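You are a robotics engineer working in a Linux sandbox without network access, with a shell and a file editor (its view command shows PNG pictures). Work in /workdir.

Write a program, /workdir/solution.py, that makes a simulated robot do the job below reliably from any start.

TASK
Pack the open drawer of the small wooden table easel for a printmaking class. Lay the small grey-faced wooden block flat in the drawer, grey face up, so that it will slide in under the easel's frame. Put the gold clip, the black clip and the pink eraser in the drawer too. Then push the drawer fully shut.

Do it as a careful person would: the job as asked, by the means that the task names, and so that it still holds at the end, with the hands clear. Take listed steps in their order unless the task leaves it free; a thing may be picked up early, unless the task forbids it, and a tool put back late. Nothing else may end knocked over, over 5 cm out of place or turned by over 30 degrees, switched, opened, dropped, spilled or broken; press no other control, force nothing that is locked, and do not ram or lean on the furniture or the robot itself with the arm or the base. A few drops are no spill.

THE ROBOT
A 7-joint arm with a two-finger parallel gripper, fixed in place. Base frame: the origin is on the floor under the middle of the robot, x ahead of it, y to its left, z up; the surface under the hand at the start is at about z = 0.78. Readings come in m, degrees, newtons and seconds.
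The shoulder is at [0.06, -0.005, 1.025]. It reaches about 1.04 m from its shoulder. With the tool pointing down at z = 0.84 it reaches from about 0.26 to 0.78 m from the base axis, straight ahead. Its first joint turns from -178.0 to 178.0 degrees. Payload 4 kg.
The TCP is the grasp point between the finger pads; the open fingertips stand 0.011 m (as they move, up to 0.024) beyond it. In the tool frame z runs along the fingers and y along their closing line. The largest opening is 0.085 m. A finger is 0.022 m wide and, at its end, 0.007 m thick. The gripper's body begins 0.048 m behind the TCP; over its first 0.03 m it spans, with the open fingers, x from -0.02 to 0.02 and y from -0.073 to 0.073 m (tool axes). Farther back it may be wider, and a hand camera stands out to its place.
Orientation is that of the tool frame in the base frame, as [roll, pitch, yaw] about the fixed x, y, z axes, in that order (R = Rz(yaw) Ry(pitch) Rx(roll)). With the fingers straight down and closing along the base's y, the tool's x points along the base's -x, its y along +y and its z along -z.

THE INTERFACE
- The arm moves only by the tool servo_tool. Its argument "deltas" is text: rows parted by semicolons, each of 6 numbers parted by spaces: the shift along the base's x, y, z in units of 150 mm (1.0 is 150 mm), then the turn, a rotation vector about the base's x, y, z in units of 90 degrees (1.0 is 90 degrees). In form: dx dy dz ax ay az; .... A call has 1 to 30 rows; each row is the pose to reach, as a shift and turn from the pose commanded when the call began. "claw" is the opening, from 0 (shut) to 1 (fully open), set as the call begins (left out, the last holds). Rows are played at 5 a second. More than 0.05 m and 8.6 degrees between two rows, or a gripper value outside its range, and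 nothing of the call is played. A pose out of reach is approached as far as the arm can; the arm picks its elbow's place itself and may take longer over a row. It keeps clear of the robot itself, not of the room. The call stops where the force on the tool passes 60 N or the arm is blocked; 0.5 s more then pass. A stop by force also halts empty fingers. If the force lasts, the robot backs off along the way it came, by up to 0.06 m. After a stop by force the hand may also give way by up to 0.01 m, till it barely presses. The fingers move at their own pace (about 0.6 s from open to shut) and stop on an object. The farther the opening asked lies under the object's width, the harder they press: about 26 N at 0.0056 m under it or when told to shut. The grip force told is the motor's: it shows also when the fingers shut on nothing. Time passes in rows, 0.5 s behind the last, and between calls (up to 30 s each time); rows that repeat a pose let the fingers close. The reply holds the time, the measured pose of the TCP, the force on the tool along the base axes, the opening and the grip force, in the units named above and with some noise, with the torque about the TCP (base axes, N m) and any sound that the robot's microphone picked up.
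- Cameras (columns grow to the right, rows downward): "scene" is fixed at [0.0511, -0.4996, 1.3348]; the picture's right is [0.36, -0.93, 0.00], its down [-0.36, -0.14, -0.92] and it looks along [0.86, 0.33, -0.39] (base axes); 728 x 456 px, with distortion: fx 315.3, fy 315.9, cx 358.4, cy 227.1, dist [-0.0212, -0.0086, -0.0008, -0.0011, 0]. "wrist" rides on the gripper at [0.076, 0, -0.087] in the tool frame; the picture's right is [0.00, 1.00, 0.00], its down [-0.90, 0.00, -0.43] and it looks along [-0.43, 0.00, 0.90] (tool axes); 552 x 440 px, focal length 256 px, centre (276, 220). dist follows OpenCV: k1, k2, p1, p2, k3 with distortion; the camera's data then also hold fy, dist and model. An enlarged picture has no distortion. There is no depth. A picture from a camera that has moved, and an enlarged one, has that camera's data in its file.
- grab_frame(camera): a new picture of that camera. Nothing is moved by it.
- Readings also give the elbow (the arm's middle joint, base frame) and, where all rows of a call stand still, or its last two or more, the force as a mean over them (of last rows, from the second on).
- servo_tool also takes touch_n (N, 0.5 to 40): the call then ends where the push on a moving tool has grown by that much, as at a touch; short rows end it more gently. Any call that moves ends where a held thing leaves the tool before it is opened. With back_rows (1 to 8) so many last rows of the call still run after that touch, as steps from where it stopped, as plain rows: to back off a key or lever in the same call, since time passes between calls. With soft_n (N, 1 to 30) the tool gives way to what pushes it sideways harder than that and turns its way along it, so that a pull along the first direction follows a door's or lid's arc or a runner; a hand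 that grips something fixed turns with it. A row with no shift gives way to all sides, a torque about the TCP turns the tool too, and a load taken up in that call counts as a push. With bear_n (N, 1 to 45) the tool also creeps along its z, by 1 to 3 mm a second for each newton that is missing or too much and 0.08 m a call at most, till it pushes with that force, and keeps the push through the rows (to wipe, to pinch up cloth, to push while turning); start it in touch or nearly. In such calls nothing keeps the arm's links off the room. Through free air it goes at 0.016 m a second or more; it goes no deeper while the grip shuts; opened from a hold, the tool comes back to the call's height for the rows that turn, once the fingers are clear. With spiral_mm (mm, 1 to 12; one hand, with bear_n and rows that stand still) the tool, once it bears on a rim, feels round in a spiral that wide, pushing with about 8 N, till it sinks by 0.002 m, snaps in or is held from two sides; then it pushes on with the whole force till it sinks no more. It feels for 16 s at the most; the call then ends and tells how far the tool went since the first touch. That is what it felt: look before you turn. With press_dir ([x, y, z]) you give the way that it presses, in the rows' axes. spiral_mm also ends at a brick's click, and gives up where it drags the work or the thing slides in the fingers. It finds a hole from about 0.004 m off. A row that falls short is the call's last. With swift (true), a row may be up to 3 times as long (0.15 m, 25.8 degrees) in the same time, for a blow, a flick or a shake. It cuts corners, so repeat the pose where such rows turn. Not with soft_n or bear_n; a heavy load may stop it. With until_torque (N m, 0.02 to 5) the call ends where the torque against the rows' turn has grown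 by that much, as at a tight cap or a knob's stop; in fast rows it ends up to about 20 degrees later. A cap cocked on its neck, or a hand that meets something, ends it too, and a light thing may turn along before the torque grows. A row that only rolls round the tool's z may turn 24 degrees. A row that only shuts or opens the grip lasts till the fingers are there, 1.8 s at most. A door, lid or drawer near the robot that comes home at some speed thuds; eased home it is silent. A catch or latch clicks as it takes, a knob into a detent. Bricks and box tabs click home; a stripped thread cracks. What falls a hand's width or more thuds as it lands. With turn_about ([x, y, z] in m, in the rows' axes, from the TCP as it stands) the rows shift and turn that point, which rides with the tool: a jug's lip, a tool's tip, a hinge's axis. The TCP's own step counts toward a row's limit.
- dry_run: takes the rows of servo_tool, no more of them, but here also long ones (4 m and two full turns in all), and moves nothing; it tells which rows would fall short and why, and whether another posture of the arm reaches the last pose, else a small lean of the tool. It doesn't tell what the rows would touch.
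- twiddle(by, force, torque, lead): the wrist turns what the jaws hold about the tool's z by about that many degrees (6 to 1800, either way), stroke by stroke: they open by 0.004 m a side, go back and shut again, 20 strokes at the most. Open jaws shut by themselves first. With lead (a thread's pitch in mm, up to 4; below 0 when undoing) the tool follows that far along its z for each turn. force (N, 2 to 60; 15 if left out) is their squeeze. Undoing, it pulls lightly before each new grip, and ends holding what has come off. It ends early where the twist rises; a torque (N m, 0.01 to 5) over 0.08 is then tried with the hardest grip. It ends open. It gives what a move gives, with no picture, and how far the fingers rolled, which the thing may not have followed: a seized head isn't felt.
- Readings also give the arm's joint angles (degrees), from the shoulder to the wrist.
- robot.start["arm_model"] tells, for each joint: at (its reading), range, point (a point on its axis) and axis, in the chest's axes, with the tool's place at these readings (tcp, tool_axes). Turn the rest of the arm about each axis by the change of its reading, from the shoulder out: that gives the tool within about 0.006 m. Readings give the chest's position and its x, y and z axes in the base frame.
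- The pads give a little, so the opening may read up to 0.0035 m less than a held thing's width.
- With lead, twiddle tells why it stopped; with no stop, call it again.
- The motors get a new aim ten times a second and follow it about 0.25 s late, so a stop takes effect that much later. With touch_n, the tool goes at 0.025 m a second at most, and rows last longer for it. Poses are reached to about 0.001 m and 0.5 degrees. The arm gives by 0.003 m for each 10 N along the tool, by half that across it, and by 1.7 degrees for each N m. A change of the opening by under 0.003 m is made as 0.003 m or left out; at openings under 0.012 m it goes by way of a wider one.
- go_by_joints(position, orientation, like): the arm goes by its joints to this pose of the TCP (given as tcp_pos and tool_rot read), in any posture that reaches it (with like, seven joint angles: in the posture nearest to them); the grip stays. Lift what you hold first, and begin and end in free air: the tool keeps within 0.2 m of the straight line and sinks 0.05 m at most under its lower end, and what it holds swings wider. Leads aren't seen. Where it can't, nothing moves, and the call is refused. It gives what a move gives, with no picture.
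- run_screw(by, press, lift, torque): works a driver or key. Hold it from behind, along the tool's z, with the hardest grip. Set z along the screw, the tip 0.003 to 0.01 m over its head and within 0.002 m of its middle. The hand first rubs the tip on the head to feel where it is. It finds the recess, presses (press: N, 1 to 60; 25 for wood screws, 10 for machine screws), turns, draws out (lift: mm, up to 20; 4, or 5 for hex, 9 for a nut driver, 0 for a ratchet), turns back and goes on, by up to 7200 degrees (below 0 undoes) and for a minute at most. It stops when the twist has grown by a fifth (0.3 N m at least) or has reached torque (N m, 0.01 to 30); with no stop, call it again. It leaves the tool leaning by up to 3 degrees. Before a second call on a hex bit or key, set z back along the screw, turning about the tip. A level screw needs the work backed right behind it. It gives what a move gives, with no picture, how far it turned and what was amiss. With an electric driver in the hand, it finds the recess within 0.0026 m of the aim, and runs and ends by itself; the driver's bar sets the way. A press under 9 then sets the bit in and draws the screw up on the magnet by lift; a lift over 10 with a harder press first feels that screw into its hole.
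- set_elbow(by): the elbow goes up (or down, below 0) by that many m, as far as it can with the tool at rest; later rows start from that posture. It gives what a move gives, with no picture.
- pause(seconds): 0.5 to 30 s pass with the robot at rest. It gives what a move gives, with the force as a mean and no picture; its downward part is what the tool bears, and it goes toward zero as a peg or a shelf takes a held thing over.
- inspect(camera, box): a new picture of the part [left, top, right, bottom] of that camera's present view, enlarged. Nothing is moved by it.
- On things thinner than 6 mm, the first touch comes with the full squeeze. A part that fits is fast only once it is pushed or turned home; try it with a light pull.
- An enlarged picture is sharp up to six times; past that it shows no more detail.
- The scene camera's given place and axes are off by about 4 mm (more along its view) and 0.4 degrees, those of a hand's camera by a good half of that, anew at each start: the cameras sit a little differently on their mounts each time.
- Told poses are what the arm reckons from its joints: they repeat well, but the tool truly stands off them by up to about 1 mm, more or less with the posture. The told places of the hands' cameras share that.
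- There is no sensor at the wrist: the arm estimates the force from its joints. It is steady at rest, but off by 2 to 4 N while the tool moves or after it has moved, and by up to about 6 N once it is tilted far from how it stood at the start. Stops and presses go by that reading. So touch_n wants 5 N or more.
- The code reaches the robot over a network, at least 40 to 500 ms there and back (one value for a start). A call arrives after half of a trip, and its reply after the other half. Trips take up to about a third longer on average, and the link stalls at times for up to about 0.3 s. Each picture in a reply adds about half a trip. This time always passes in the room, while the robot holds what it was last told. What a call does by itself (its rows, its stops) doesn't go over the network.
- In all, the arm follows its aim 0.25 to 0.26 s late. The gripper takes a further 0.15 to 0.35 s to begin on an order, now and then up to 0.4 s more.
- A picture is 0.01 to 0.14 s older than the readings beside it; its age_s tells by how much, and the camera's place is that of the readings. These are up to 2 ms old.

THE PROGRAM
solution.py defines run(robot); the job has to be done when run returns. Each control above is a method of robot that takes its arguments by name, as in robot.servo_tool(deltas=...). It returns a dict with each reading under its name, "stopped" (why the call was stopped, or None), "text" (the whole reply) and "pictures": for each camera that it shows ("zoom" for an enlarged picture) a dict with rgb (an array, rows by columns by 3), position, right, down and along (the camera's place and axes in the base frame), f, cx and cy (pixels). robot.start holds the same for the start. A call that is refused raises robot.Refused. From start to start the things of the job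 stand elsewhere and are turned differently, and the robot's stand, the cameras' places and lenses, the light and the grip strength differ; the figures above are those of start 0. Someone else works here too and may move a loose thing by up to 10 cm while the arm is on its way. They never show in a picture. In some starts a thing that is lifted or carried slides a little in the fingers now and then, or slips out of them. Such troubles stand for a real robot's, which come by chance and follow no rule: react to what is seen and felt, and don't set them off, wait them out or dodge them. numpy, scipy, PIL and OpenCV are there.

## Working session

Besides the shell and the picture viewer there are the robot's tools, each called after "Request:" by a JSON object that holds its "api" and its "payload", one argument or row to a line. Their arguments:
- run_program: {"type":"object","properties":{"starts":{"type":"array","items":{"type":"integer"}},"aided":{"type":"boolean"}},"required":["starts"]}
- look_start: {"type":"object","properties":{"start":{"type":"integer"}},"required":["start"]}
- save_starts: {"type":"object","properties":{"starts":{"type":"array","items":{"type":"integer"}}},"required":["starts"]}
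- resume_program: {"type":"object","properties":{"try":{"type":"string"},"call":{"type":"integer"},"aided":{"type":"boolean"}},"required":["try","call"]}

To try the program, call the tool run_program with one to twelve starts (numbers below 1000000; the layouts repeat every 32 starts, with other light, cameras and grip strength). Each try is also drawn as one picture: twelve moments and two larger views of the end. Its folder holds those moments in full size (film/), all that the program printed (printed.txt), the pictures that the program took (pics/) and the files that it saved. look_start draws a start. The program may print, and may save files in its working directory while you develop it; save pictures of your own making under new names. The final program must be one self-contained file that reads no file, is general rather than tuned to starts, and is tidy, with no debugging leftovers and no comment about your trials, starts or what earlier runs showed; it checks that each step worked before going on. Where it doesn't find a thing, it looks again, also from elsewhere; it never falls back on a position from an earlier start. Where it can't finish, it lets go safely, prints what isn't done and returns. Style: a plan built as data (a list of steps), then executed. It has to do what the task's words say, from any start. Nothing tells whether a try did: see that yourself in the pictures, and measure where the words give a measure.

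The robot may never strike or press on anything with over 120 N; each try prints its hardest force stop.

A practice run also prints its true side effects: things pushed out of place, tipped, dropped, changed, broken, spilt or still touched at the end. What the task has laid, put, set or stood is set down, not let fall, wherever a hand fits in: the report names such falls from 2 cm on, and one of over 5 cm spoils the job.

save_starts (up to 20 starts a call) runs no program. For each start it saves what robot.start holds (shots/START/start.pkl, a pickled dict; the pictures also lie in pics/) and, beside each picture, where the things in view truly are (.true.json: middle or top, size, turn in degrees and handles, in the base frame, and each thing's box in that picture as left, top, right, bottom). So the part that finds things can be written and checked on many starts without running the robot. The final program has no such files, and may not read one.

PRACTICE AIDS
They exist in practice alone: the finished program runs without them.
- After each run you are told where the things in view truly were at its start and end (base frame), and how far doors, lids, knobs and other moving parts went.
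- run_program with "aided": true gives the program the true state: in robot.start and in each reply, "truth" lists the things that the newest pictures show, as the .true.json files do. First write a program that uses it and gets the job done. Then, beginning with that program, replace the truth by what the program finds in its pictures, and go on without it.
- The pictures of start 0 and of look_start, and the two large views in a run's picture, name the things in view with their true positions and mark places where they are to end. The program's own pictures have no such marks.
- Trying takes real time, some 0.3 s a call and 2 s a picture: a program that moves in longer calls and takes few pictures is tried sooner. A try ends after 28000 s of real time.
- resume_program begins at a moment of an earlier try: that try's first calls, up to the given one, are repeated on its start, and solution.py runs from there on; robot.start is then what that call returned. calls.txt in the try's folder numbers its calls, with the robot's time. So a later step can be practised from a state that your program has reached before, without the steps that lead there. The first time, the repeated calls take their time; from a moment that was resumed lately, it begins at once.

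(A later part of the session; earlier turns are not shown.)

```bash
cd /workdir && cat src/c_view.py src/d_arm.py
```

```text
# ---------------------------------------------------------------- seeing

@dataclass
class Sighting:
    shape: Shape
    frame: np.ndarray
    score: float


def best_of(sightings):
    return max(filter(None, sightings), key=lambda sighting: sighting.score, default=None)


def ground_grid(xs, ys, z, step):
    grid = np.meshgrid(np.arange(*xs, step), np.arange(*ys, step), [z], indexing="ij")
    return np.concatenate(grid, axis=2)


class View:
    """One picture of the hand camera, with the tool's pose and opening at that time."""

    def __init__(self, picture, tool, opening, mount_error=np.zeros(3)):
        self.rgb = np.ascontiguousarray(picture["rgb"][..., :3])
        self.tool = tool
        self.eye = np.array(picture["position"]) + tool[:3, :3] @ mount_error
        self.axes = np.array([picture["right"], picture["down"], picture["along"]])
        self.focal = picture["f"]
        self.centre = np.array([picture["cx"], picture["cy"]]) - 0.5
        self.lab = cv2.cvtColor(self.rgb.astype(np.float32) / 255, cv2.COLOR_RGB2Lab)
        self.clear = np.ones(self.rgb.shape[:2], np.float32)
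        if opening is not None:
            self.clear[self.outline(hand_mask(opening), tool)] = 0
        self.tensors, self.likeness = {}, {}
        red, green, blue = np.moveaxis(np.log(self.rgb.astype(np.float32) + 8), 2, 0)
        self.colours = np.dstack([(red + green + blue) / 3, green - blue, red - green])
        table = self.project(ground_grid((0.3, 0.75), (-0.6, 0.8), TABLE_Z, 0.01))
        in_sight = self.sample(self.clear, table) > 0.99
        if in_sight.any():
            self.colours -= np.median(self.sample(self.colours, table)[in_sight], axis=0)

    def project(self, points):
        local = (points - self.eye) @ self.axes.T
        return self.centre + self.focal * local[..., :2] / np.maximum(local[..., 2:], 0.005)

    def outline(self, shape, frame):
        """The pixels that the shape covers at this pose."""
        mask = np.zeros(self.rgb.shape[:2], np.uint8)
        for corners in shape.corners:
            pixels = np.round(self.project(apply(frame, corners))).astype(np.int32)
            cv2.fillConvexPoly(mask, cv2.convexHull(pixels), 1)
        return mask > 0

    @staticmethod
    def sample(image, pixels):
        pixels = pixels.astype(np.float32)
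        return cv2.remap(image, pixels[..., 0], pixels[..., 1], cv2.INTER_LINEAR)

    def tensor(self, blur):
        """Products of the colour gradients (xx, xy, yy), scaled to the height of a step."""
        blur = float(np.clip(2 ** round(np.log2(blur)), 1, 8))
        if blur not in self.tensors:
            smooth = cv2.GaussianBlur(self.lab * np.float32([1, 1.5, 1.5]), (0, 0), blur)
            gy, gx = (np.gradient(smooth, axis=axis) * 2.5 * blur for axis in (0, 1))
            products = np.dstack([(gx * gx).sum(2), (gx * gy).sum(2), (gy * gy).sum(2)])
            self.tensors[blur] = (products * self.clear[..., None]).astype(np.float32)
        return self.tensors[blur]

    def edges_in_sight(self, shape, frame, screens=()):
        """The shape's edge points and tangents that nothing hides, and their share in view."""
        eye = apply(inverse(frame), self.eye)
        facing = ~shape.hides(shape.points, eye)
        world = apply(frame, shape.points)
        seen = facing & (self.sample(self.clear, self.project(world)[None])[0] > 0.99)
        for screen, at in screens:
            seen &= ~screen.hides(apply(inverse(at), world), apply(inverse(at), self.eye))
        return shape.points[seen], shape.tangents[seen], seen.sum() / max(facing.sum(), 1)

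    def edge_scores(self, points, tangents, frames, blur):
        """For each pose, how well picture edges run along the model's edges (0 to 1)."""
        turns = frames[:, :3, :3].transpose(0, 2, 1)
        world = points @ turns + frames[:, None, :3, 3]
        pixels = self.project(world)
        along = self.project(world + 0.001 * tangents @ turns) - pixels
        tx, ty = np.moveaxis(along, 2, 0) / (np.linalg.norm(along, axis=2) + 1e-9)
        xx, xy, yy = np.moveaxis(self.sample(self.tensor(blur), pixels), 2, 0)
        across = np.maximum(xx * ty * ty - 2 * xy * tx * ty + yy * tx * tx, 0)
        step = np.maximum(np.sqrt(across) - 2 * np.sqrt(np.maximum(xx + yy - across, 0)), 0)
        return (step / (step + 10)).mean(1)

    def colour_scores(self, thing, shape, frames):
        """For each pose, how much of the shape's top has the thing's colour (0.3 to 1.3)."""
        if thing not in self.likeness:
            fits = thing.colour_fits(*np.moveaxis(self.colours, 2, 0))
            self.likeness[thing] = cv2.GaussianBlur(np.where(self.clear, fits, 0.5).astype(np.float32), (0, 0), 2)
        skin = shape.skin @ frames[:, :3, :3].transpose(0, 2, 1) + frames[:, None, :3, 3]
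        return 0.3 + self.sample(self.likeness[thing], self.project(skin)).mean(1)

    def fit(self, shape, frame, spans, step=0.002, screens=(), thing=None, about=np.eye(4)):
        """Search round a pose, coarse to fine, for the best match of edges and the thing's colour.

        spans gives the search range for x, y, z, roll, pitch and yaw in the frame `about`,
        which rides with the shape. Returns the pose, the score of its edges and the share in view.
        """
        spans = np.array(spans, float)
        radius = np.sqrt(shape.points.var(0).sum())
        unit = np.repeat([1, np.degrees(1 / radius)], 3)
        pixels_per_m = self.focal / np.linalg.norm(apply(frame, shape.points.mean(0)) - self.eye)
        counts = np.ceil(spans / (step * unit))
        while True:
            points, tangents, share = self.edges_in_sight(shape, frame, screens)
            if len(points) < 12:
                return frame, 0.0, 0.0
            grid = product(*(np.arange(-n, n + 1) for n in counts))
            frames = frame @ about @ poses(np.array(list(grid)) * step * unit) @ inverse(about)
            scores = self.edge_scores(points, tangents, frames, 0.6 * step * pixels_per_m)
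            coarse = thing is not None and step > 0.0015
            best = np.argmax(scores * self.colour_scores(thing, shape, frames) ** 2 if coarse else scores)
            frame = frames[best]
            if step < 0.0003:
                return frame, float(scores[best]), share
            step /= 2
            counts = (spans > 0) * (2 if (spans > 0).sum() < 5 else 1)

    def stands_out(self, cue, grid, size, count):
        """The points of a grid round which a patch of about this size stands out most in the cue."""
        pixels = self.project(grid)
        seen = self.sample(self.clear, pixels) > 0.99
        if not seen.any():
            return []
        values = self.sample(cue(*np.moveaxis(self.colours, 2, 0)).astype(np.float32), pixels)
        values[~seen] = np.median(values[seen])
        cells = size / np.linalg.norm(grid[1, 0] - grid[0, 0])
        window = np.ones((int(1.3 * cells) | 1,) * 2, np.uint8)
        smooth = cv2.GaussianBlur(values, (0, 0), 1)
        patches = cv2.GaussianBlur(cv2.morphologyEx(smooth, cv2.MORPH_TOPHAT, window), (0, 0), cells / 4)
        crests = patches == cv2.dilate(patches, np.ones((int(cells / 2) | 1,) * 2, np.uint8))
        peaks = crests & seen & (patches > 0.25 * patches.max())
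        return grid[peaks][np.argsort(-patches[peaks])[:count]]

    def colour_shares(self, thing, shape, frame, screens):
        """How much of the shape has the thing's colour, and how much round it is bare wood."""
        inside = self.outline(shape, frame)
        away = cv2.distanceTransform((~inside).astype(np.uint8), cv2.DIST_L2, 3)
        away *= np.linalg.norm(frame[:3, 3] - self.eye) / self.focal
        around = (away > 0.003) & (away < 0.012)
        for screen, at in screens:
            if screen not in (DRAWER, CASE):
                around &= ~self.outline(screen, at)
        tests = ((thing.colour_fits, inside), (is_wood, around))
        passed = [test(*self.colours[region & (self.clear > 0)].T) for test, region in tests]
        return [np.count_nonzero(pixels) / max(len(pixels), 1) for pixels in passed]

    def match(self, thing, shape, frame, spans, screens):
        """The thing as seen near this pose, or None if edges or colours speak against it."""
        frame, edges, in_view = self.fit(shape, frame, spans, 0.004, screens, thing)
        if edges < 0.22 or in_view < 0.6:
            return None
        inside, around = self.colour_shares(thing, shape, frame, screens)
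        if inside < 0.5 or around < 0.5:
            return None
        return Sighting(shape, frame, edges * inside * around ** 2)

    def find(self, thing, grid, screens=(), supports=()):
        """The best sighting of the thing over the grid, lying flat or leaning on a support, or None."""
        flat, leaning = [], []
        for point, shape in product(self.stands_out(thing.cue, grid, thing.size, 4), thing.shapes):
            levels = set()
            for shift, yaw in product(np.arange(-3, 4) * 0.008, range(0, shape.period, 30)):
                guess = shape.rest_on(supports, point[0] + shift, point[1], yaw)
                if slope(guess) < 2:
                    levels.add(round(guess[2, 3], 3))
                elif slope(guess) < 50 and self.colour_scores(thing, shape, guess[None])[0] > 0.7:
                    leaning.append(self.match(thing, shape, guess, (0.007, 0.007, 0, 0, 0, 15), screens))
            for level, yaw in product(levels, range(0, shape.period, 90)):
                x, y, _ = point + (self.eye - point) * (level + 0.012 - point[2]) / (self.eye - point)[2]
                seen = self.match(thing, shape, pose(x, y, level, yaw=yaw), (0.016, 0.016, 0, 0, 0, 45), screens)
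                if seen and is_near(shape.rest_on(supports, *seen.frame[:2, 3], heading(seen.frame), 0.85),
                                    seen.frame, 0.002, 2):
                    flat.append(seen)
        tilted = best_of(leaning)
        if tilted:
            tilted.frame = self.fit(tilted.shape, tilted.frame, (0.001,) * 3 + (1,) * 3, 0.0015, screens)[0]
        # An unusual way of lying has to fit clearly better than the usual one.
        for seen in flat + leaning:
            if seen and (seen.shape is not thing.shapes[0] or slope(seen.frame) > 2):
                seen.score *= 0.85
        return best_of(flat + [tilted])

    def match_drawer(self, frame, spans, step):
        """The drawer as seen near this pose, or None if edges or colours speak against it."""
        frame, edges, in_view = self.fit(DRAWER, frame, spans, step)
        floor = apply(frame, ground_grid((0.04, 0.1), (-0.1, 0.1), FLOOR_H, 0.005))
        light, yellow, red = np.moveaxis(self.sample(self.colours, self.project(floor)), 2, 0)
        reddish = np.mean(is_wood(light, yellow, red) & (red > 0.08))
        if edges > 0.3 and in_view > 0.6 and reddish > 0.15:
            return Sighting(DRAWER, frame, edges * (1 + reddish))
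        return None

    def find_drawer(self):
        """The best sighting of the drawer, which stands out as a patch of redder wood, or None."""
        grid = ground_grid((0.55, 1.05), (-0.5, 0.5), TABLE_Z + FLOOR_H, 0.008)
        points = self.stands_out(lambda light, yellow, red: np.clip(red, 0, 0.3), grid, 0.2, 4)
        return best_of(self.match_drawer(pose(x - 0.08, y, TABLE_Z), (0.09, 0.07, 0, 0, 0, 8), 0.006)
                       for x, y, _ in points)


# ---------------------------------------------------------------- moving

class Mishap(Exception):
    """Something went wrong that another try may put right."""


class Stuck(Exception):
    """The job cannot be finished."""


def pointing(lean, roll=0.0):
    """The tool pointing down, its tip leaning ahead along x and its camera behind it."""
    return pose(roll=roll) @ pose(pitch=-lean) @ pose(roll=180, yaw=180)


class Arm:
    """Moves the arm and keeps it in a posture that has room in all joints.

    The wrist is flipped, which puts the last joint in the middle of its range at the drawer,
    and the elbow is swung out to the side away from the scene camera's mast.
    """

    def __init__(self, robot):
        self.robot = robot
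        self.state = robot.start
        self.aim = self.tool
        self.side = -1 if robot.start["pictures"]["scene"]["position"][1] > 0 else 1
        model, chest = robot.start["arm_model"], np.array(robot.start["chest position"])
        self.zero, self.limits = np.array(model["at"]), np.array(model["range"])
        self.pivots = np.array(model["point"]) + chest
        self.axes = np.array(model["axis"]) / np.linalg.norm(model["axis"], axis=1, keepdims=True)
        self.zero_tool = pose(*(model["tcp"] + chest))
        self.zero_tool[:3, :3] = Rotation.from_matrix(np.transpose(model["tool_axes"])).as_matrix()

    @property
    def tool(self):
        return pose(*self.state["tcp_pos"], *self.state["tool_rot"])

    @property
    def opening(self):
        return self.state["gripper_width"]

    @property
    def joints(self):
        return np.array(self.state["joint angles"])

    def azimuth(self, frame):
        x, y, _ = frame[:3, 3] - self.pivots[0]
        return np.degrees(np.arctan2(y, x))

    def forward(self, joints):
        """The tool's pose and the joints' pivots and axes at these joint angles."""
        turns = Rotation.from_rotvec(self.axes * (joints - self.zero)[:, None], degrees=True)
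        link, pivots, axes = np.eye(4), [], []
        for pivot, axis, turn in zip(self.pivots, self.axes, turns.as_matrix()):
            pivots.append(apply(link, pivot))
            axes.append(link[:3, :3] @ axis)
            step = np.eye(4)
            step[:3, :3], step[:3, 3] = turn, pivot - turn @ pivot
            link = link @ step
        return link @ self.zero_tool, np.array(pivots), np.array(axes)

    def posture(self, goal):
        """Joint angles that reach the pose with room to spare, or None."""
        wrist = apply(goal @ inverse(self.zero_tool), self.pivots[5])
        if not 0.26 < np.linalg.norm(wrist - self.pivots[1]) < 0.729:
            return None
        azimuth = self.azimuth(pose(*wrist))
        twist = wrap(heading(goal) - 180 - azimuth)
        for swing in (55, 70, 42, 90, 30):
            joints = self.side * np.array([30.0, 0, swing, 0, 130, 0, 30])
            joints += [azimuth, 45, 0, 80, 0, -60, twist]
            for _ in range(40):
                tool, pivots, axes = self.forward(joints)
                shift, turn = difference(tool, goal)
                error = np.r_[shift, 0.3 * np.radians(turn)]
                if np.linalg.norm(error) < 1e-4:
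                    break
                jacobian = np.r_[np.cross(axes, tool[:3, 3] - pivots).T, 0.3 * axes.T]
                jacobian[:, 2] = 0
                damped = jacobian @ jacobian.T + 1e-4 * np.eye(6)
                change = np.degrees(jacobian.T @ np.linalg.solve(damped, error))
                joints = wrap(joints + change * min(1, 15 / np.abs(change).max()))
            room = np.minimum(joints - self.limits[:, 0], self.limits[:, 1] - joints)
            if (np.linalg.norm(error) < 1e-4 and (room > [8, 8, 8, 3, 12, 8, 12]).all()
                    and joints[5] < -15 and joints[4] * self.side > 0):
                return joints
        return None

    def note(self, reply, goal):
        """Take in a reply; tell whether the tool came to the goal without a stop."""
        self.state = reply
        self.aim = self.tool if reply["stopped"] else goal
        return not reply["stopped"] and is_near(self.tool, goal, 0.006, 3)

    def play(self, frames, **options):
        for first in range(0, len(frames), 30):
            batch = frames[first:first + 30]
            moves = (difference(self.aim, frame) for frame in batch)
            rows = (" ".join(f"{n:.5f}" for n in np.r_[shift / 0.15, turn / 90]) for shift, turn in moves)
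            if not self.note(self.robot.servo_tool(deltas=";".join(rows), **options), batch[-1]):
                return False
        return True

    def glide(self, *goals, step=0.02, touch=None):
        """Go straight from goal to goal, at most till a touch; tell whether the tool arrived."""
        frames, start = [], self.aim
        for goal in goals:
            shift, turn = difference(start, goal)
            count = int(max(np.linalg.norm(shift) / step, np.linalg.norm(turn) / 7.5)) + 1
            for share in np.arange(1, count + 1) / count:
                frame = shifted(start, *(shift * share))
                frame[:3, :3] = Rotation.from_rotvec(turn * share, degrees=True).as_matrix() @ start[:3, :3]
                frames.append(frame)
            start = goal
        return self.play(frames + frames[-1:], **({"touch_n": touch} if touch else {}))

    def set_jaws(self, opening):
        self.play([self.aim] * 5, claw=float(np.clip(opening / 0.085, 0, 1)))

    def by_joints(self, goal, joints):
        angles = Rotation.from_matrix(goal[:3, :3]).as_euler("xyz", degrees=True)
        try:
            reply = self.robot.go_by_joints(position=goal[:3, 3].tolist(), orientation=angles.tolist(),
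                                            like=joints.tolist())
        except self.robot.Refused:
            return False
        return self.note(reply, goal)

    def swing(self, goal):
        """Go through free air to the pose, into the preferred posture."""
        joints = self.posture(goal)
        if joints is None:
            raise Mishap("a pose is out of reach")
        if self.by_joints(goal, joints):
            return
        if self.joints[5] > 0:
            # With the wrist straight, it can be turned over while the tool stands still.
            for wrist_turn in (0, self.side * 130):
                straight = np.array([0, -10, self.side * 20, 130, wrist_turn, 0, -wrist_turn], float)
                self.by_joints(self.forward(straight)[0], straight)
        else:
            halfway = (self.joints + joints) / 2
            self.by_joints(shifted(self.forward(halfway)[0], z=0.03), halfway)
        if not (self.by_joints(goal, joints) or self.glide(goal)):
            raise Mishap("the arm did not get to its pose")

    def settle_elbow(self):
        """With the tool at rest, swing the elbow back to where the preferred posture has it."""
        joints = self.posture(self.aim)
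        if joints is not None:
            rise = self.forward(joints)[1][3, 2] - self.forward(self.joints)[1][3, 2]
            if abs(rise) > 0.02:
                self.note(self.robot.set_elbow(by=float(rise)), self.aim)


class Camera:
    """The hand camera. Its mount is checked against the finger pads, whose place is known."""

    def __init__(self, arm):
        self.arm = arm
        self.to_tool = inverse(self.frame_of(arm.robot.start["pictures"]["wrist"])) @ arm.tool
        self.mount_error = np.zeros(3)

    @staticmethod
    def frame_of(picture):
        frame = pose(*picture["position"])
        axes = np.transpose([picture["right"], picture["down"], picture["along"]])
        frame[:3, :3] = Rotation.from_matrix(axes).as_matrix()
        return frame

    def look(self, mask_hand=True):
        picture = self.arm.robot.grab_frame(camera="wrist")["pictures"]["wrist"]
        tool = self.frame_of(picture) @ self.to_tool
        return View(picture, tool, self.arm.opening if mask_hand else None, self.mount_error)

    def calibrate(self):
        view = self.look(mask_hand=False)
        pads, score, _ = view.fit(PADS, view.tool, (0.006, 0.006, 0.008, 0, 0, 0))
        if score > 0.28:
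            self.mount_error = self.mount_error - (inverse(view.tool) @ pads)[:3, 3]
```

```bash
cd /workdir && sed -n 1,330p src/e_job.py
```

```text
# ---------------------------------------------------------------- the job

LEAN = 25.0  # the tool leans this much to reach the drawer and stay clear of the canvas ledge
PUSH_LEAN = 42.0
CARRY_H = 0.044
TOUCH_N = 8.0
TRIES = 12
SURE = 0.3  # a sighting with this score needs no second opinion
LEAST_GAP = 0.105  # the drawer has to stand this far open for packing
SURVEY_POSES = [pose(x, y, z) @ pointing(lean) for x, y, z, lean in (
    (0.48, 0.0, 1.08, 10), (0.44, 0.42, 1.10, 5), (0.34, 0.25, 1.06, -8),
    (0.35, -0.2, 1.06, -8), (0.44, -0.3, 1.10, 5), (0.52, -0.35, 1.00, 5),
    (0.52, 0.15, 1.00, 0), (0.54, 0.45, 1.00, 10), (0.38, 0.55, 1.00, 5))]
DRAWER_VIEWS = [pose(x, y, z) @ pointing(lean) for x, y, z, lean in (  # in the easel's frame
    (-0.09, 0, 0.17, 15), (-0.14, 0.03, 0.13, 28), (-0.08, -0.04, 0.2, 12))]
TABLE_GRID = ground_grid((0.18, 0.78), (-0.7, 0.9), TABLE_Z + 0.012, 0.004)
DRAWER_GRID = ground_grid((-0.09, INNER_BACK), (-0.13, 0.13), 0.025, 0.003)


@dataclass
class Hold:
    """A thing in the jaws; `frame` is its pose in the tool frame."""
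    thing: Thing
    shape: Shape
    grip: Grip
    frame: np.ndarray
    first_seen: Sighting = None  # how the hand camera saw it at the start, in the tool frame

    @property
    def tips(self):
        return pose(z=tip_reach(self.grip.width))

    @property
    def release_opening(self):
        return min(self.grip.width + 0.006, 0.085)

    def points(self, tool):
        return apply(tool @ self.frame, self.shape.points)

    def upright(self):
        """The tool's pose that brings the thing level onto z = 0, the fingertips over the origin."""
        up = (pointing(LEAN) @ self.frame)[:3, 2]
        lean = LEAN + np.clip(np.degrees(np.arctan2(up[0], up[2])), -10, 10)
        tool = pointing(lean) @ inverse(self.tips)
        return shifted(tool, z=-min(self.points(tool)[:, 2].min(), -0.011 * np.sin(np.radians(lean))))


class Job:
    def __init__(self, robot):
        self.arm = Arm(robot)
        self.camera = Camera(self.arm)
        self.drawer = self.case = self.hold = None
        self.known = {}  # the latest sighting of each thing that is not in the hand
        self.last_place = {}
        self.failed_grips = []
        self.disproved = []  # sightings that a closer look did not bear out
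        self.drawer_in_doubt = False

    # ----- places

    def local(self, frame):
        return inverse(self.drawer) @ frame

    def gap(self):
        """How far the drawer stands open, as last seen."""
        return self.local(self.case)[0, 3]

    def note_drawer(self, frame):
        """Take in the drawer's new pose; what lies in it has gone along."""
        for thing in filter(self.is_inside, self.known):
            self.known[thing].frame = frame @ self.local(self.known[thing].frame)
        self.drawer = frame

    def staging(self, height):
        """The tool's pose over the free table in front of the drawer."""
        return self.drawer @ pose(x=-0.2, z=height) @ pointing(LEAN)

    def by_drawer(self, point, margin):
        x, y, _ = apply(inverse(self.drawer), point)
        return x > -margin and abs(y) < INNER_HALF + margin

    def others(self, thing):
        return [(seen.shape, seen.frame) for other, seen in self.known.items() if other is not thing]

    def supports(self, thing):
        return [(DRAWER, self.drawer), (DRAWER_FLOOR, self.drawer)] + self.others(thing)

    def screens(self, thing):
        return [(DRAWER, self.drawer), (CASE, self.case)] + self.others(thing)

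    def extent(self, thing):
        """The thing's lowest and highest x, y, z in the drawer's frame."""
        return self.known[thing].shape.bounds(self.local(self.known[thing].frame))

    def is_inside(self, thing):
        low, high = self.extent(thing)
        return low[0] > 0.004 and max(-low[1], high[1]) < INNER_HALF + 0.004 and high[2] < ROOF_H - 0.003

    def lies_well(self, thing):
        """Whether it lies flat on the drawer's floor; the block must leave room in front of it."""
        low, _ = self.extent(thing)
        return (self.is_inside(thing) and slope(self.known[thing].frame) < 2 and low[2] < FLOOR_H + 0.003
                and (thing is not WOOD_BLOCK or low[0] > 0.036))

    def approach(self, tool):
        """Bring the empty hand to a pose; near the easel it comes straight in from the front."""
        if self.by_drawer(tool[:3, 3], 0.1):
            self.arm.swing(shifted(tool, *(self.drawer[:3, 0] * (-0.16 - self.local(tool)[0, 3]))))
            if not self.arm.glide(tool, step=0.03):
                raise Mishap("the hand did not get over the drawer")
        else:
            self.arm.swing(tool)

    def withdraw(self):
        """Lift the empty hand and, if it is near the easel, take it back over the free table."""
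        arm = self.arm
        if arm.aim[2, 3] < TABLE_Z + 0.09:
            arm.glide(self.hover(arm.aim, TABLE_Z + 0.1 - arm.aim[2, 3]))
        if self.drawer is not None and self.by_drawer(arm.aim[:3, 3], 0.15):
            x, _, z = self.local(arm.aim)[:3, 3]
            arm.glide(shifted(arm.aim, *self.drawer[:3, :3] @ [-0.2 - x, 0, max(0.0, 0.14 - z)]), step=0.04)

    def hover(self, tool, height):
        """A pose over the given one, drawn in a little where that keeps it within reach."""
        x, y, _ = tool[:3, 3] - self.arm.pivots[0]
        inward = 0.25 * height * np.clip((np.hypot(x, y) - 0.5) / 0.2, 0, 1) / np.hypot(x, y)
        if self.drawer is not None and self.by_drawer(tool[:3, 3], 0.03):
            inward = 0.0
        return shifted(tool, -x * inward, -y * inward, height)

    # ----- looking

    def get_ready(self):
        self.arm.set_jaws(0.085)
        self.arm.swing(SURVEY_POSES[0])
        self.camera.calibrate()

    def survey(self, things=THINGS):
        """Look over the table till the drawer and these things have been seen beyond doubt."""
        self.arm.set_jaws(0.085)
        found = dict.fromkeys(things)
        for tool in filter(lambda tool: self.arm.posture(tool) is not None, SURVEY_POSES):
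            self.arm.swing(tool)
            view = self.camera.look()
            if self.drawer is None:
                drawer = view.find_drawer()
                self.drawer = drawer and drawer.frame
            for thing in things:
                seen = view.find(thing, TABLE_GRID)
                if seen and (seen.score > SURE or not self.was_disproved(thing, seen)):
                    found[thing] = best_of([found[thing], seen])
            if self.drawer is not None and all(seen and seen.score > SURE for seen in found.values()):
                break
        if self.drawer is None:
            raise Stuck("the drawer was not found")
        return {thing: seen for thing, seen in found.items() if seen}

    def was_disproved(self, thing, seen):
        return any(other is thing and is_near(frame, seen.frame, 0.03, 181) for other, frame in self.disproved)

    def find_things(self):
        self.known = self.survey()

    def view_drawer(self, tool):
        """A picture of the drawer from a pose in the easel's frame; brings its pose up to date."""
        if not self.arm.glide(self.case @ tool, step=0.04):
            raise Mishap("the hand did not get over the drawer")
        view = self.camera.look()
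        fits = [view.fit(DRAWER, self.drawer @ pose(x=self.gap() - gap), (0.02, 0.004, 0, 0, 0, 1),
                         screens=[(CASE, self.case)]) for gap in (0.11, 0.08, 0.05, 0.02)]
        frame, score, _ = max(fits, key=lambda fit: fit[1])
        if score > 0.25:
            self.note_drawer(frame)
            self.drawer_in_doubt = False
        return view

    def measure_drawer(self):
        """Measure the drawer and the easel behind it from close by."""
        self.arm.swing(self.staging(0.2))
        for tool in DRAWER_VIEWS:
            self.arm.glide(self.drawer @ pose(x=0.08) @ tool, step=0.04)
            view = self.camera.look()
            drawer = view.match_drawer(self.drawer, (0.03, 0.012, 0, 0, 0, 2), 0.002)
            if drawer:
                case, score, _ = view.fit(CASE, drawer.frame @ pose(x=0.1), (0.03, 0, 0, 0, 0, 0),
                                          screens=[(DRAWER, drawer.frame)])
                if score > 0.15:
                    self.drawer, self.case = drawer.frame, case
                    self.withdraw()
                    return
        raise Stuck("the drawer could not be measured")

    def spot(self, view, thing, grid):
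        """Look for the thing where it is thought to be, then over the grid; note what is seen."""
        screens, before = self.screens(thing), self.known.get(thing)
        seen = before and view.match(thing, before.shape, before.frame, (0.004, 0.004, 0, 0, 0, 4), screens)
        if not seen or seen.score < 0.25:
            seen = best_of([seen, view.find(thing, grid, screens, self.supports(thing))])
        if seen:
            self.known[thing] = seen
        return seen

    def spot_near(self, thing, place, radius):
        grid = ground_grid(*(place[:2, None] + [-radius, radius]), TABLE_Z + 0.015, 0.003)
        return self.spot(self.camera.look(), thing, grid)

    def look_in_drawer(self, things):
        """Look for these things in and just in front of the drawer; return those not seen."""
        if not self.by_drawer(self.arm.aim[:3, 3], 0.05):
            self.arm.swing(self.staging(0.16))
        missing = list(things)
        for tool in DRAWER_VIEWS:
            view = self.view_drawer(tool)
            if self.gap() < LEAST_GAP:
                self.reopen()
                view = self.view_drawer(tool)
            grid = apply(self.drawer, DRAWER_GRID)
            missing = [thing for thing in missing if not self.spot(view, thing, grid)]
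            if not missing and not self.drawer_in_doubt:
                break
        self.withdraw()
        return missing

    def look_on_table(self, thing, least_score):
        """Look before the drawer and all over the table for the thing; tell whether it was seen."""
        self.arm.set_jaws(0.085)
        self.arm.swing(self.drawer @ pose(x=-0.1, z=0.18) @ pointing(5))
        seen = self.camera.look().find(thing, TABLE_GRID, self.screens(thing), self.supports(thing))
        if not seen or seen.score < SURE:
            seen = best_of([seen, self.survey([thing]).get(thing)])
        if not seen or seen.score < least_score:
            return False
        self.known[thing] = seen
        return True

    def search(self, thing):
        """Find the thing again: where it was last, in the drawer, then all over the table."""
        self.arm.set_jaws(0.085)
        place = self.last_place.get(thing)
        if place is not None and not self.by_drawer(place, 0.05):
            x, y, _ = place - self.arm.pivots[0]
            bearing = pose(*self.arm.pivots[0][:2], yaw=np.degrees(np.arctan2(y, x)))
            reach = np.clip(np.hypot(x, y) - 0.02, 0.33, 0.6)
            self.arm.swing(bearing @ pose(x=reach, z=TABLE_Z + 0.22) @ pointing(0))
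            if self.spot_near(thing, place, 0.2):
                return
        if self.look_in_drawer([thing]) and not self.look_on_table(thing, 0.0):
            raise Stuck(f"the {thing.name} was not found")

    def verify(self, things):
        """See that the things are in the drawer. One that is seen nowhere lies hidden where it was put."""
        for thing in self.look_in_drawer(things):
            if not self.look_on_table(thing, 0.8 * SURE):
                print(f"The {thing.name} is out of sight; it was set down in the drawer")

    # ----- picking up

    def grasp_pose(self, thing, grip, lean, roll):
        """The tool's pose for this grip, or None if the hand has no room there."""
        tips = self.known[thing].frame @ grip.frame
        across = tips[:3, 1]
        tips[:3, :3] = pose(roll=np.degrees(np.arcsin(across[2])),
                            yaw=np.degrees(np.arctan2(-across[0], across[1])))[:3, :3]
        tool = tips @ pointing(lean, roll) @ pose(z=-tip_reach(grip.width))
        hand = apply(tool, np.vstack([hand_body(opening).points for opening in (grip.opening, grip.width)]))
        supports = self.supports(thing) + [(CASE, self.case)]
        rise = max((ground_under(hand + [x, y, 0], supports) + 0.002 - hand[:, 2]).max()
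                   for x, y in product((-0.002, 0.002), repeat=2))
        rise = max(rise, 0.0)
        if rise > 0.008 or min(clearance(hand + [0, 0, rise + z], [(KEEP_OUT, self.case)])
                               for z in (0, 0.03, 0.06, 0.1)) < 0.003:
            return None
        return shifted(tool, z=rise)

    def postures_over(self, tool):
        """The arm's postures at this pose and over it, or None if one of them is out of reach."""
        postures = [self.arm.posture(frame) for frame in (tool, self.hover(tool, 0.1))]
        return postures if all(joints is not None for joints in postures) else None

    def choose_grasp(self, thing):
        """The grip and the tool's pose in the thing's frame that are best within reach, or None."""
        tilts = product((LEAN, LEAN - 10, LEAN + 8), (0, 7, -7, 14, -14, 20, -20))
        options = [(grip.cost + 2 * self.failed_grips.count(grip) + (abs(lean - LEAN) + abs(roll)) / 5,
                    grip, lean, roll) for (lean, roll), grip in product(tilts, thing.grips)]
        best, best_cost = None, np.inf
        for cost, grip, lean, roll in sorted(options, key=lambda option: option[0]):
            tool = self.grasp_pose(thing, grip, lean, roll) if cost < best_cost else None
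            postures = tool is not None and self.postures_over(tool)
            if postures:
                cost += abs(postures[0][6]) / 180
                if cost < best_cost:
                    best, best_cost = (grip, inverse(self.known[thing].frame) @ tool), cost
        return best

    def confirm(self, thing, expected):
        """Look again from close by. Returns the thing's pose if it still lies as expected."""
        self.last_place[thing] = expected[:3, 3]
        seen = self.spot_near(thing, expected[:3, 3], 0.14)
        if not seen:
            self.disproved.append((thing, self.known.pop(thing).frame))
            raise Mishap(f"the {thing.name} is not where it was")
        for turn in range(0, 360, seen.shape.period):
            if is_near(seen.frame @ pose(yaw=turn), expected, 0.012, 10):
                return seen.frame @ pose(yaw=turn)
        raise Mishap(f"the {thing.name} lies elsewhere than expected")

    def pick(self, thing, grip, local):
        arm, frame = self.arm, self.known[thing].frame
        arm.set_jaws(grip.opening)
        self.approach(self.hover(frame @ local, 0.1))
        frame = self.confirm(thing, frame)
        self.failed_grips.append(grip)
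        if not arm.glide(shifted(frame @ local, z=0.045)):
            raise Mishap(f"the hand did not get over the {thing.name}")
        frame = self.confirm(thing, frame)
        shape = self.known.pop(thing).shape
        arm.glide(shifted(frame @ local, z=0.04), frame @ local, step=0.005, touch=TOUCH_N)
        if not is_near(arm.tool, frame @ local, 0.004, 3):
            raise Mishap(f"the fingers met something on the way down to the {thing.name}")
        arm.set_jaws(0.0)
        if not -0.006 < arm.opening - grip.width < 0.005:
            arm.set_jaws(grip.opening)
            raise Mishap(f"the fingers did not get a proper hold of the {thing.name}")
        self.failed_grips.pop()
        # The jaws centre and square up what they shut on.
        held = inverse(arm.tool) @ frame @ grip.frame
        held[:3, :3] = Rotation.align_vectors([[0, np.sign(held[1, 1]), 0]], [held[:3, 1]])[0].as_matrix() @ held[:3, :3]
        held[1, 3] = 0.0
        self.hold = Hold(thing, shape, grip, held @ inverse(grip.frame))
```

```bash
cd /workdir && sed -n 330,650p src/e_job.py
```

```text
        self.hold = Hold(thing, shape, grip, held @ inverse(grip.frame))
        self.hold.first_seen = self.see_hold(self.hold.frame, (0.004, 0.001, 0.004, 0, 2, 0))

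    def nudge(self, thing):
        """Push a thing that the fingers cannot get round a little way toward the free table."""
        arm, seen = self.arm, self.known[thing]
        points = apply(seen.frame, seen.shape.points)
        middle, obstacles = points.mean(0), self.screens(thing) + [(KEEP_OUT, self.case)]
        x, y, _ = self.staging(0)[:3, 3] - middle
        for turn, yaw in product(sorted(range(-120, 121, 15), key=abs), (0, 45, -45, 90, -90)):
            way = pose(yaw=np.degrees(np.arctan2(y, x)) + turn)[:3, 0]
            behind = middle - (((middle - points) @ way).max() + 0.016) * way
            tool = pose(*behind[:2], TABLE_Z + 0.008, yaw=yaw) @ pointing(LEAN) @ pose(z=-tip_reach(0))
            hand = apply(tool, hand_body(0).points)
            if (clearance(hand, obstacles + [(seen.shape, seen.frame)]) > 0.002
                    and clearance(points + 0.03 * way, obstacles) > -0.001 and self.postures_over(tool)):
                break
        else:
            raise Stuck(f"the {thing.name} cannot be reached")
        self.approach(self.hover(tool, 0.1))
        self.confirm(thing, seen.frame)
        del self.known[thing]
        arm.set_jaws(0.0)
        if arm.glide(shifted(tool, z=0.04), tool, step=0.005, touch=TOUCH_N):
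            arm.glide(shifted(tool, *(0.04 * way)), step=0.004, touch=TOUCH_N)
        self.withdraw()

    # ----- carrying and laying down

    def check_hold(self):
        hold = self.hold
        self.last_place[hold.thing] = (self.arm.tool @ hold.frame)[:3, 3]
        if self.arm.opening < hold.grip.width - 0.008:
            self.hold = None
            raise Mishap(f"the {hold.thing.name} slipped out of the fingers")

    def move_load(self, *goals, **options):
        arrived = self.arm.glide(*goals, **options)
        if not arrived:
            self.arm.play([self.arm.aim] * 4)
        self.check_hold()
        return arrived

    def see_hold(self, frame, spans):
        """The held thing as seen near this pose in the tool frame."""
        view, shape = self.camera.look(), self.hold.shape
        seen, score, _ = view.fit(shape, view.tool @ frame, spans, 0.001, self.screens(None)[:2],
                                  about=inverse(frame) @ self.hold.tips)
        return Sighting(shape, inverse(view.tool) @ seen, score)

    def has_slid(self):
        """Whether the held thing's edges have left their places in the hand camera's picture."""
        first = self.hold.first_seen
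        return self.see_hold(first.frame, (0.001, 0, 0.001, 0, 0, 0)).score < 0.6 * first.score

    def way_in(self, tool):
        """Poses that lead the load through the notch in the drawer's front to over this pose."""
        tool = self.local(tool)
        load = self.hold.points(tool)
        tops = [self.extent(thing)[1][2] for thing in self.known if self.is_inside(thing)]
        height = max([LIP_H + 0.002] + tops) + 0.008
        over = shifted(tool, z=max(height - load[:, 2].min(), 0))
        centred = shifted(over, y=np.clip(tool[1, 3], -0.01, 0.01) - tool[1, 3])
        # Over the lip the load is carried higher than it may be under the easel.
        high = shifted(centred, x=min(self.gap() - 0.03 - load[:, 0].max(), 0),
                       z=max(CARRY_H - self.hold.points(over)[:, 2].min(), 0))
        gate = shifted(high, x=-0.025 - self.hold.points(high)[:, 0].max())
        return [self.drawer @ frame for frame in (gate, high, centred, over)]

    def lift(self):
        """Bring the held thing to carrying height; from the drawer it leaves through the notch."""
        x, y, _ = self.hold.points(self.local(self.arm.aim)).T
        if ((x > 0) & (np.abs(y) < INNER_HALF)).any():
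            self.drawer_in_doubt = True
            if not self.move_load(*self.way_in(self.arm.aim)[::-1], step=0.005, touch=2 * TOUCH_N):
                raise Mishap("the way out of the drawer was blocked")
        rise = TABLE_Z + CARRY_H - self.hold.points(self.arm.aim)[:, 2].min()
        self.move_load(self.hover(self.arm.aim, rise), step=0.01)

    def route(self):
        """Places (x, y) by which the load gets to the front of the drawer, clear of the other things."""
        x, y, _ = self.local(self.arm.aim)[:3, 3]
        first = np.array([min(x, -0.19), y])
        others = np.array([self.local(frame)[:2, 3] for _, frame in self.others(None)] + [[1, 0]])

        def cost(places):
            path = np.vstack([np.linspace(start, end, 10) for start, end in zip(places, places[1:])])
            crowding = np.maximum(0.1 - np.linalg.norm(path[:, None] - others, axis=2).min(1), 0)
            return np.linalg.norm(np.diff(places, axis=0), axis=1).sum() + 4 * crowding.max() + 6 * crowding[-1]

        routes = []
        for side, bend in product((0, 0.06, -0.06, 0.12, -0.12), (0, 0.05, -0.05, 0.1, -0.1)):
            last = np.array([-0.19, side])
            middle = (first + last) / 2 + [bend, 0]
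            if bend == 0 or (middle[0] < -0.18 and self.drawer[0, 3] + middle[0] > 0.38):
                routes.append([first, middle, last, np.array([-0.1, 0])])
        best = min(routes, key=lambda places: cost(places[:3]) + np.linalg.norm(places[3] - places[2]))
        return [apply(self.drawer, [*place, 0])[:2] for place in best[:3]]

    def carry(self):
        """Bring the held thing low over the table to the front of the drawer, and turn it there."""
        arm = self.arm
        self.lift()
        start, stages = arm.aim, []
        for x, y in self.route():
            stages.append(pose(yaw=arm.azimuth(pose(x, y)) - arm.azimuth(start)) @ start)
            stages[-1][:2, 3] = x, y
        if not self.move_load(*stages, step=0.03):
            arm.settle_elbow()
            self.move_load(stages[-1], step=0.03)
        goal = self.drawer @ pose(z=CARRY_H) @ self.hold.upright()
        goal[:2, 3] = stages[-1][:2, 3]
        # Turn the way round that keeps the last joint within its range.
        unwind = arm.side * 40 - arm.joints[6]
        turn = unwind + wrap(heading(goal) - heading(arm.aim) - unwind)
        halfway = pose(yaw=turn / 2) @ arm.aim
        halfway[:3, 3] = goal[:3, 3]
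        for stage in (halfway, goal):
            if not self.move_load(stage):
                arm.settle_elbow()
                if not self.move_load(stage):
                    raise Mishap("the hand did not get to the front of the drawer")
        arm.settle_elbow()
        self.check_hold()

    def choose_spot(self):
        """The tool's pose, in the drawer's frame, that lays the thing down with room all round."""
        hold = self.hold
        upright = hold.upright()
        load = hold.points(upright)
        points = np.vstack([load, apply(upright, hand_body(hold.release_opening).points)])
        spots = ground_grid((0.02, 0.095), (-0.09, 0.09), FLOOR_H, 0.002).reshape(-1, 3)
        spots = spots[spots[:, 0] + load[:, 0].max() < INNER_BACK - 0.004]
        spots = spots[spots[:, 0] + load[:, 0].min() > FRONT_THICK]
        spot = self.roomiest(spots, points, self.screens(None))
        if spot is None and WOOD_BLOCK in self.known:
            spots[:, 2] = self.extent(WOOD_BLOCK)[1][2]
            over = apply(inverse(self.local(self.known[WOOD_BLOCK].frame)), spots + load.mean(0))
            on_block = (np.abs(over[:, :2]) < [0.035, 0.022]).all(1)
            spot = self.roomiest(spots[on_block], points, self.screens(WOOD_BLOCK))
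        if spot is None:
            raise Stuck(f"there is no room in the drawer for the {hold.thing.name}")
        return shifted(upright, *spot)

    def roomiest(self, spots, points, obstacles):
        """The spot that best joins room for these points with nearness to the grip's own spot."""
        obstacles = obstacles + [(KEEP_OUT, self.case)]
        detours = 0.1 * np.linalg.norm(spots[:, :2] - self.hold.grip.spot, axis=1)
        best, best_merit = None, -np.inf
        for batch in np.array_split(np.argsort(detours), len(spots) // 100 + 1):
            if len(batch) == 0 or 0.006 - detours[batch[0]] < best_merit:
                break
            placed = apply(self.drawer, spots[batch, None] + points)
            room = np.min([clearance(placed + [0, 0, z], obstacles) for z in (0, 0.02)], axis=0)
            merit = np.where(room > 0.001, np.minimum(room, 0.006) - detours[batch], -np.inf)
            if merit.max() > best_merit:
                best, best_merit = spots[batch[merit.argmax()]], merit.max()
        return best

    def lay(self):
        """Bring the thing in through the notch in the drawer's front and set it down."""
        hold = self.hold
        if slope(hold.upright() @ hold.frame) > 5:
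            raise Mishap(f"the {hold.thing.name} hangs askew in the fingers")
        spot = self.drawer @ self.choose_spot()
        gate, *way = self.way_in(spot)
        if not self.move_load(gate):
            raise Mishap("the hand did not get to the drawer")
        if self.has_slid():
            raise Mishap(f"the {hold.thing.name} has slid in the fingers")
        self.drawer_in_doubt = True
        if not self.move_load(*way, step=0.005, touch=TOUCH_N):
            raise Mishap("the way into the drawer was blocked")
        self.set_down(spot)
        laid = spot @ hold.frame
        laid = hold.shape.rest_on(self.supports(None), *laid[:2, 3], heading(laid), 0.85)
        self.known[hold.thing] = Sighting(hold.shape, laid, 0.0)

    def set_down(self, tool):
        """Lower the thing till it bears on what is under it, and let go."""
        self.move_load(shifted(tool, z=-0.001), step=0.003, touch=TOUCH_N)
        self.arm.set_jaws(self.hold.release_opening)
        self.hold = None
        self.arm.glide(shifted(self.arm.aim, z=0.03), step=0.01)

    def put_back(self):
        """Set the held thing down on a free part of the table, to take it up anew."""
        hold = self.hold
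        self.lift()
        level = pose(yaw=heading(self.arm.aim) - 180) @ hold.upright()
        places = [shifted(level, *apply(self.drawer, [x, y, 0]))
                  for x, y in product((-0.17, -0.22), (0, 0.08, -0.08, 0.16))]
        place = max(places, key=lambda tool: min(0.05, clearance(hold.points(tool), self.screens(None))))
        self.move_load(shifted(place, z=CARRY_H))
        self.set_down(place)

    def let_go(self):
        """Get the hand empty and clear."""
        for _ in range(2):
            try:
                if self.hold:
                    self.put_back()
            except Mishap as mishap:
                print(f"{mishap}".capitalize())
        if self.hold:
            self.set_down(shifted(self.arm.aim, z=TABLE_Z - self.hold.points(self.arm.aim)[:, 2].min()))
        self.withdraw()

    def pack(self, thing):
        """Get the thing into the drawer, from wherever it is or gets to."""
        for _ in range(TRIES):
            try:
                if thing not in self.known:
                    self.search(thing)
                if self.drawer_in_doubt:
                    self.look_in_drawer([])
                grasp = None if self.lies_well(thing) else self.choose_grasp(thing)
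                if grasp:
                    self.pick(thing, *grasp)
                    self.carry()
                    self.lay()
                    self.verify([thing])
                if self.is_inside(thing):
                    return
                if not grasp:
                    self.nudge(thing)
            except Mishap as mishap:
                print(f"{mishap}; trying again".capitalize())
                self.let_go()
        raise Stuck(f"the {thing.name} would not go into the drawer")

    def check_contents(self):
        self.verify(THINGS)
        for thing in THINGS:
            if not self.is_inside(thing):
                self.pack(thing)

    # ----- moving the drawer

    def fingertips_at(self, x, y, z, lean=PUSH_LEAN):
        """The tool's pose that has the lowest edge of the shut fingertips here in the drawer's frame."""
        return self.drawer @ pose(x, y, z) @ pointing(lean) @ pose(x=-0.011, z=-tip_reach(0))

    def reopen(self):
        """Hook the shut fingertips behind the lip and draw the drawer out again."""
        arm, ahead = self.arm, self.drawer[:3, 0]
        pull = (self.gap() - LEAST_GAP - 0.013) * ahead
        obstacles = self.others(None) + [(CASE, self.case), (KEEP_OUT, self.case)]

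        def room(tool):
            hand = apply(tool, hand_body(0).points)
            return min(clearance(hand, obstacles), clearance(hand + pull, obstacles), 0.004)

        hook = max((self.fingertips_at(FRONT_THICK + 0.007, y, LIP_H - 0.005, lean)
                    for lean in (PUSH_LEAN, 50) for y in (0, 0.03, -0.03, 0.055, -0.055)), key=room)
        over = shifted(hook, z=0.009)
        self.withdraw()
        arm.set_jaws(0.0)
        arm.glide(shifted(over, *(-0.06 * ahead + [0, 0, 0.03])), step=0.03)
        if arm.glide(over, step=0.005, touch=TOUCH_N):
            arm.glide(hook, step=0.003, touch=TOUCH_N)
            arm.glide(shifted(arm.aim, *pull), step=0.004, touch=3 * TOUCH_N)
        arm.glide(shifted(arm.aim, z=0.009), shifted(arm.aim, *(-0.06 * ahead + [0, 0, 0.07])))
        arm.set_jaws(0.085)

    def push(self, force):
        """Push on the middle of the lip with the shut fingers till the drawer is felt to be home."""
        arm = self.arm
        start, home = (self.fingertips_at(x - 0.0156, 0, 0.005) for x in (-0.015, self.gap()))
        arm.set_jaws(0.0)
        if not (arm.glide(start @ pose(z=-0.05)) and arm.glide(start, step=0.005, touch=TOUCH_N)):
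            raise Mishap("the fingers did not get to the drawer's front")
        ahead = self.drawer[:3, 0]
        if arm.glide(shifted(home, *(-0.012 * ahead)), step=0.004, touch=force):
            arm.glide(shifted(home, *(0.007 * ahead)), step=0.0007, touch=force / 2)
        short = (home - arm.tool)[:3, 3] @ ahead
        arm.glide(shifted(arm.aim, *(-0.03 * ahead)))
        arm.glide(shifted(arm.aim, *(-0.06 * ahead + [0, 0, 0.08])))
        self.drawer = self.drawer @ pose(x=self.gap() - short)

    def shut(self):
        self.arm.swing(self.staging(0.12))
        for force in (14.0, 26.0, 40.0):
            self.push(force)
            self.arm.set_jaws(0.085)
            self.arm.glide(self.case @ pose(x=-0.07, z=0.12) @ pointing(15), step=0.04)
            view = self.camera.look()
            self.drawer, score, _ = view.fit(DRAWER_FRONT, self.drawer, (0.02, 0.004, 0, 0, 0, 0))
            self.case = view.fit(CASE, self.case, (0.008, 0.004, 0, 0, 0, 0), screens=[(DRAWER, self.drawer)])[0]
            if score > 0.2 and self.gap() < 0.002:
                self.withdraw()
                return
        raise Stuck("the drawer would not shut")


PLAN = [
    ("get the arm and the camera ready", Job.get_ready, ()),
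    ("find the things", Job.find_things, ()),
    ("measure the drawer", Job.measure_drawer, ()),
    ("lay the block flat in the drawer", Job.pack, (WOOD_BLOCK,)),
    ("put the gold clip in the drawer", Job.pack, (GOLD_CLIP,)),
    ("put the black clip in the drawer", Job.pack, (BLACK_CLIP,)),
    ("put the eraser in the drawer", Job.pack, (PINK_ERASER,)),
    ("check that everything is in the drawer", Job.check_contents, ()),
    ("push the drawer shut", Job.shut, ()),
]


def run(robot):
    job = Job(robot)
    for number, (title, step, arguments) in enumerate(PLAN):
        try:
            step(job, *arguments)
        except (Mishap, Stuck, robot.Refused) as trouble:
            job.let_go()
            print(f"Stopped: {trouble}. Not done: " + "; ".join(entry[0] for entry in PLAN[number:]))
            return
        print(f"Done: {title}")
```

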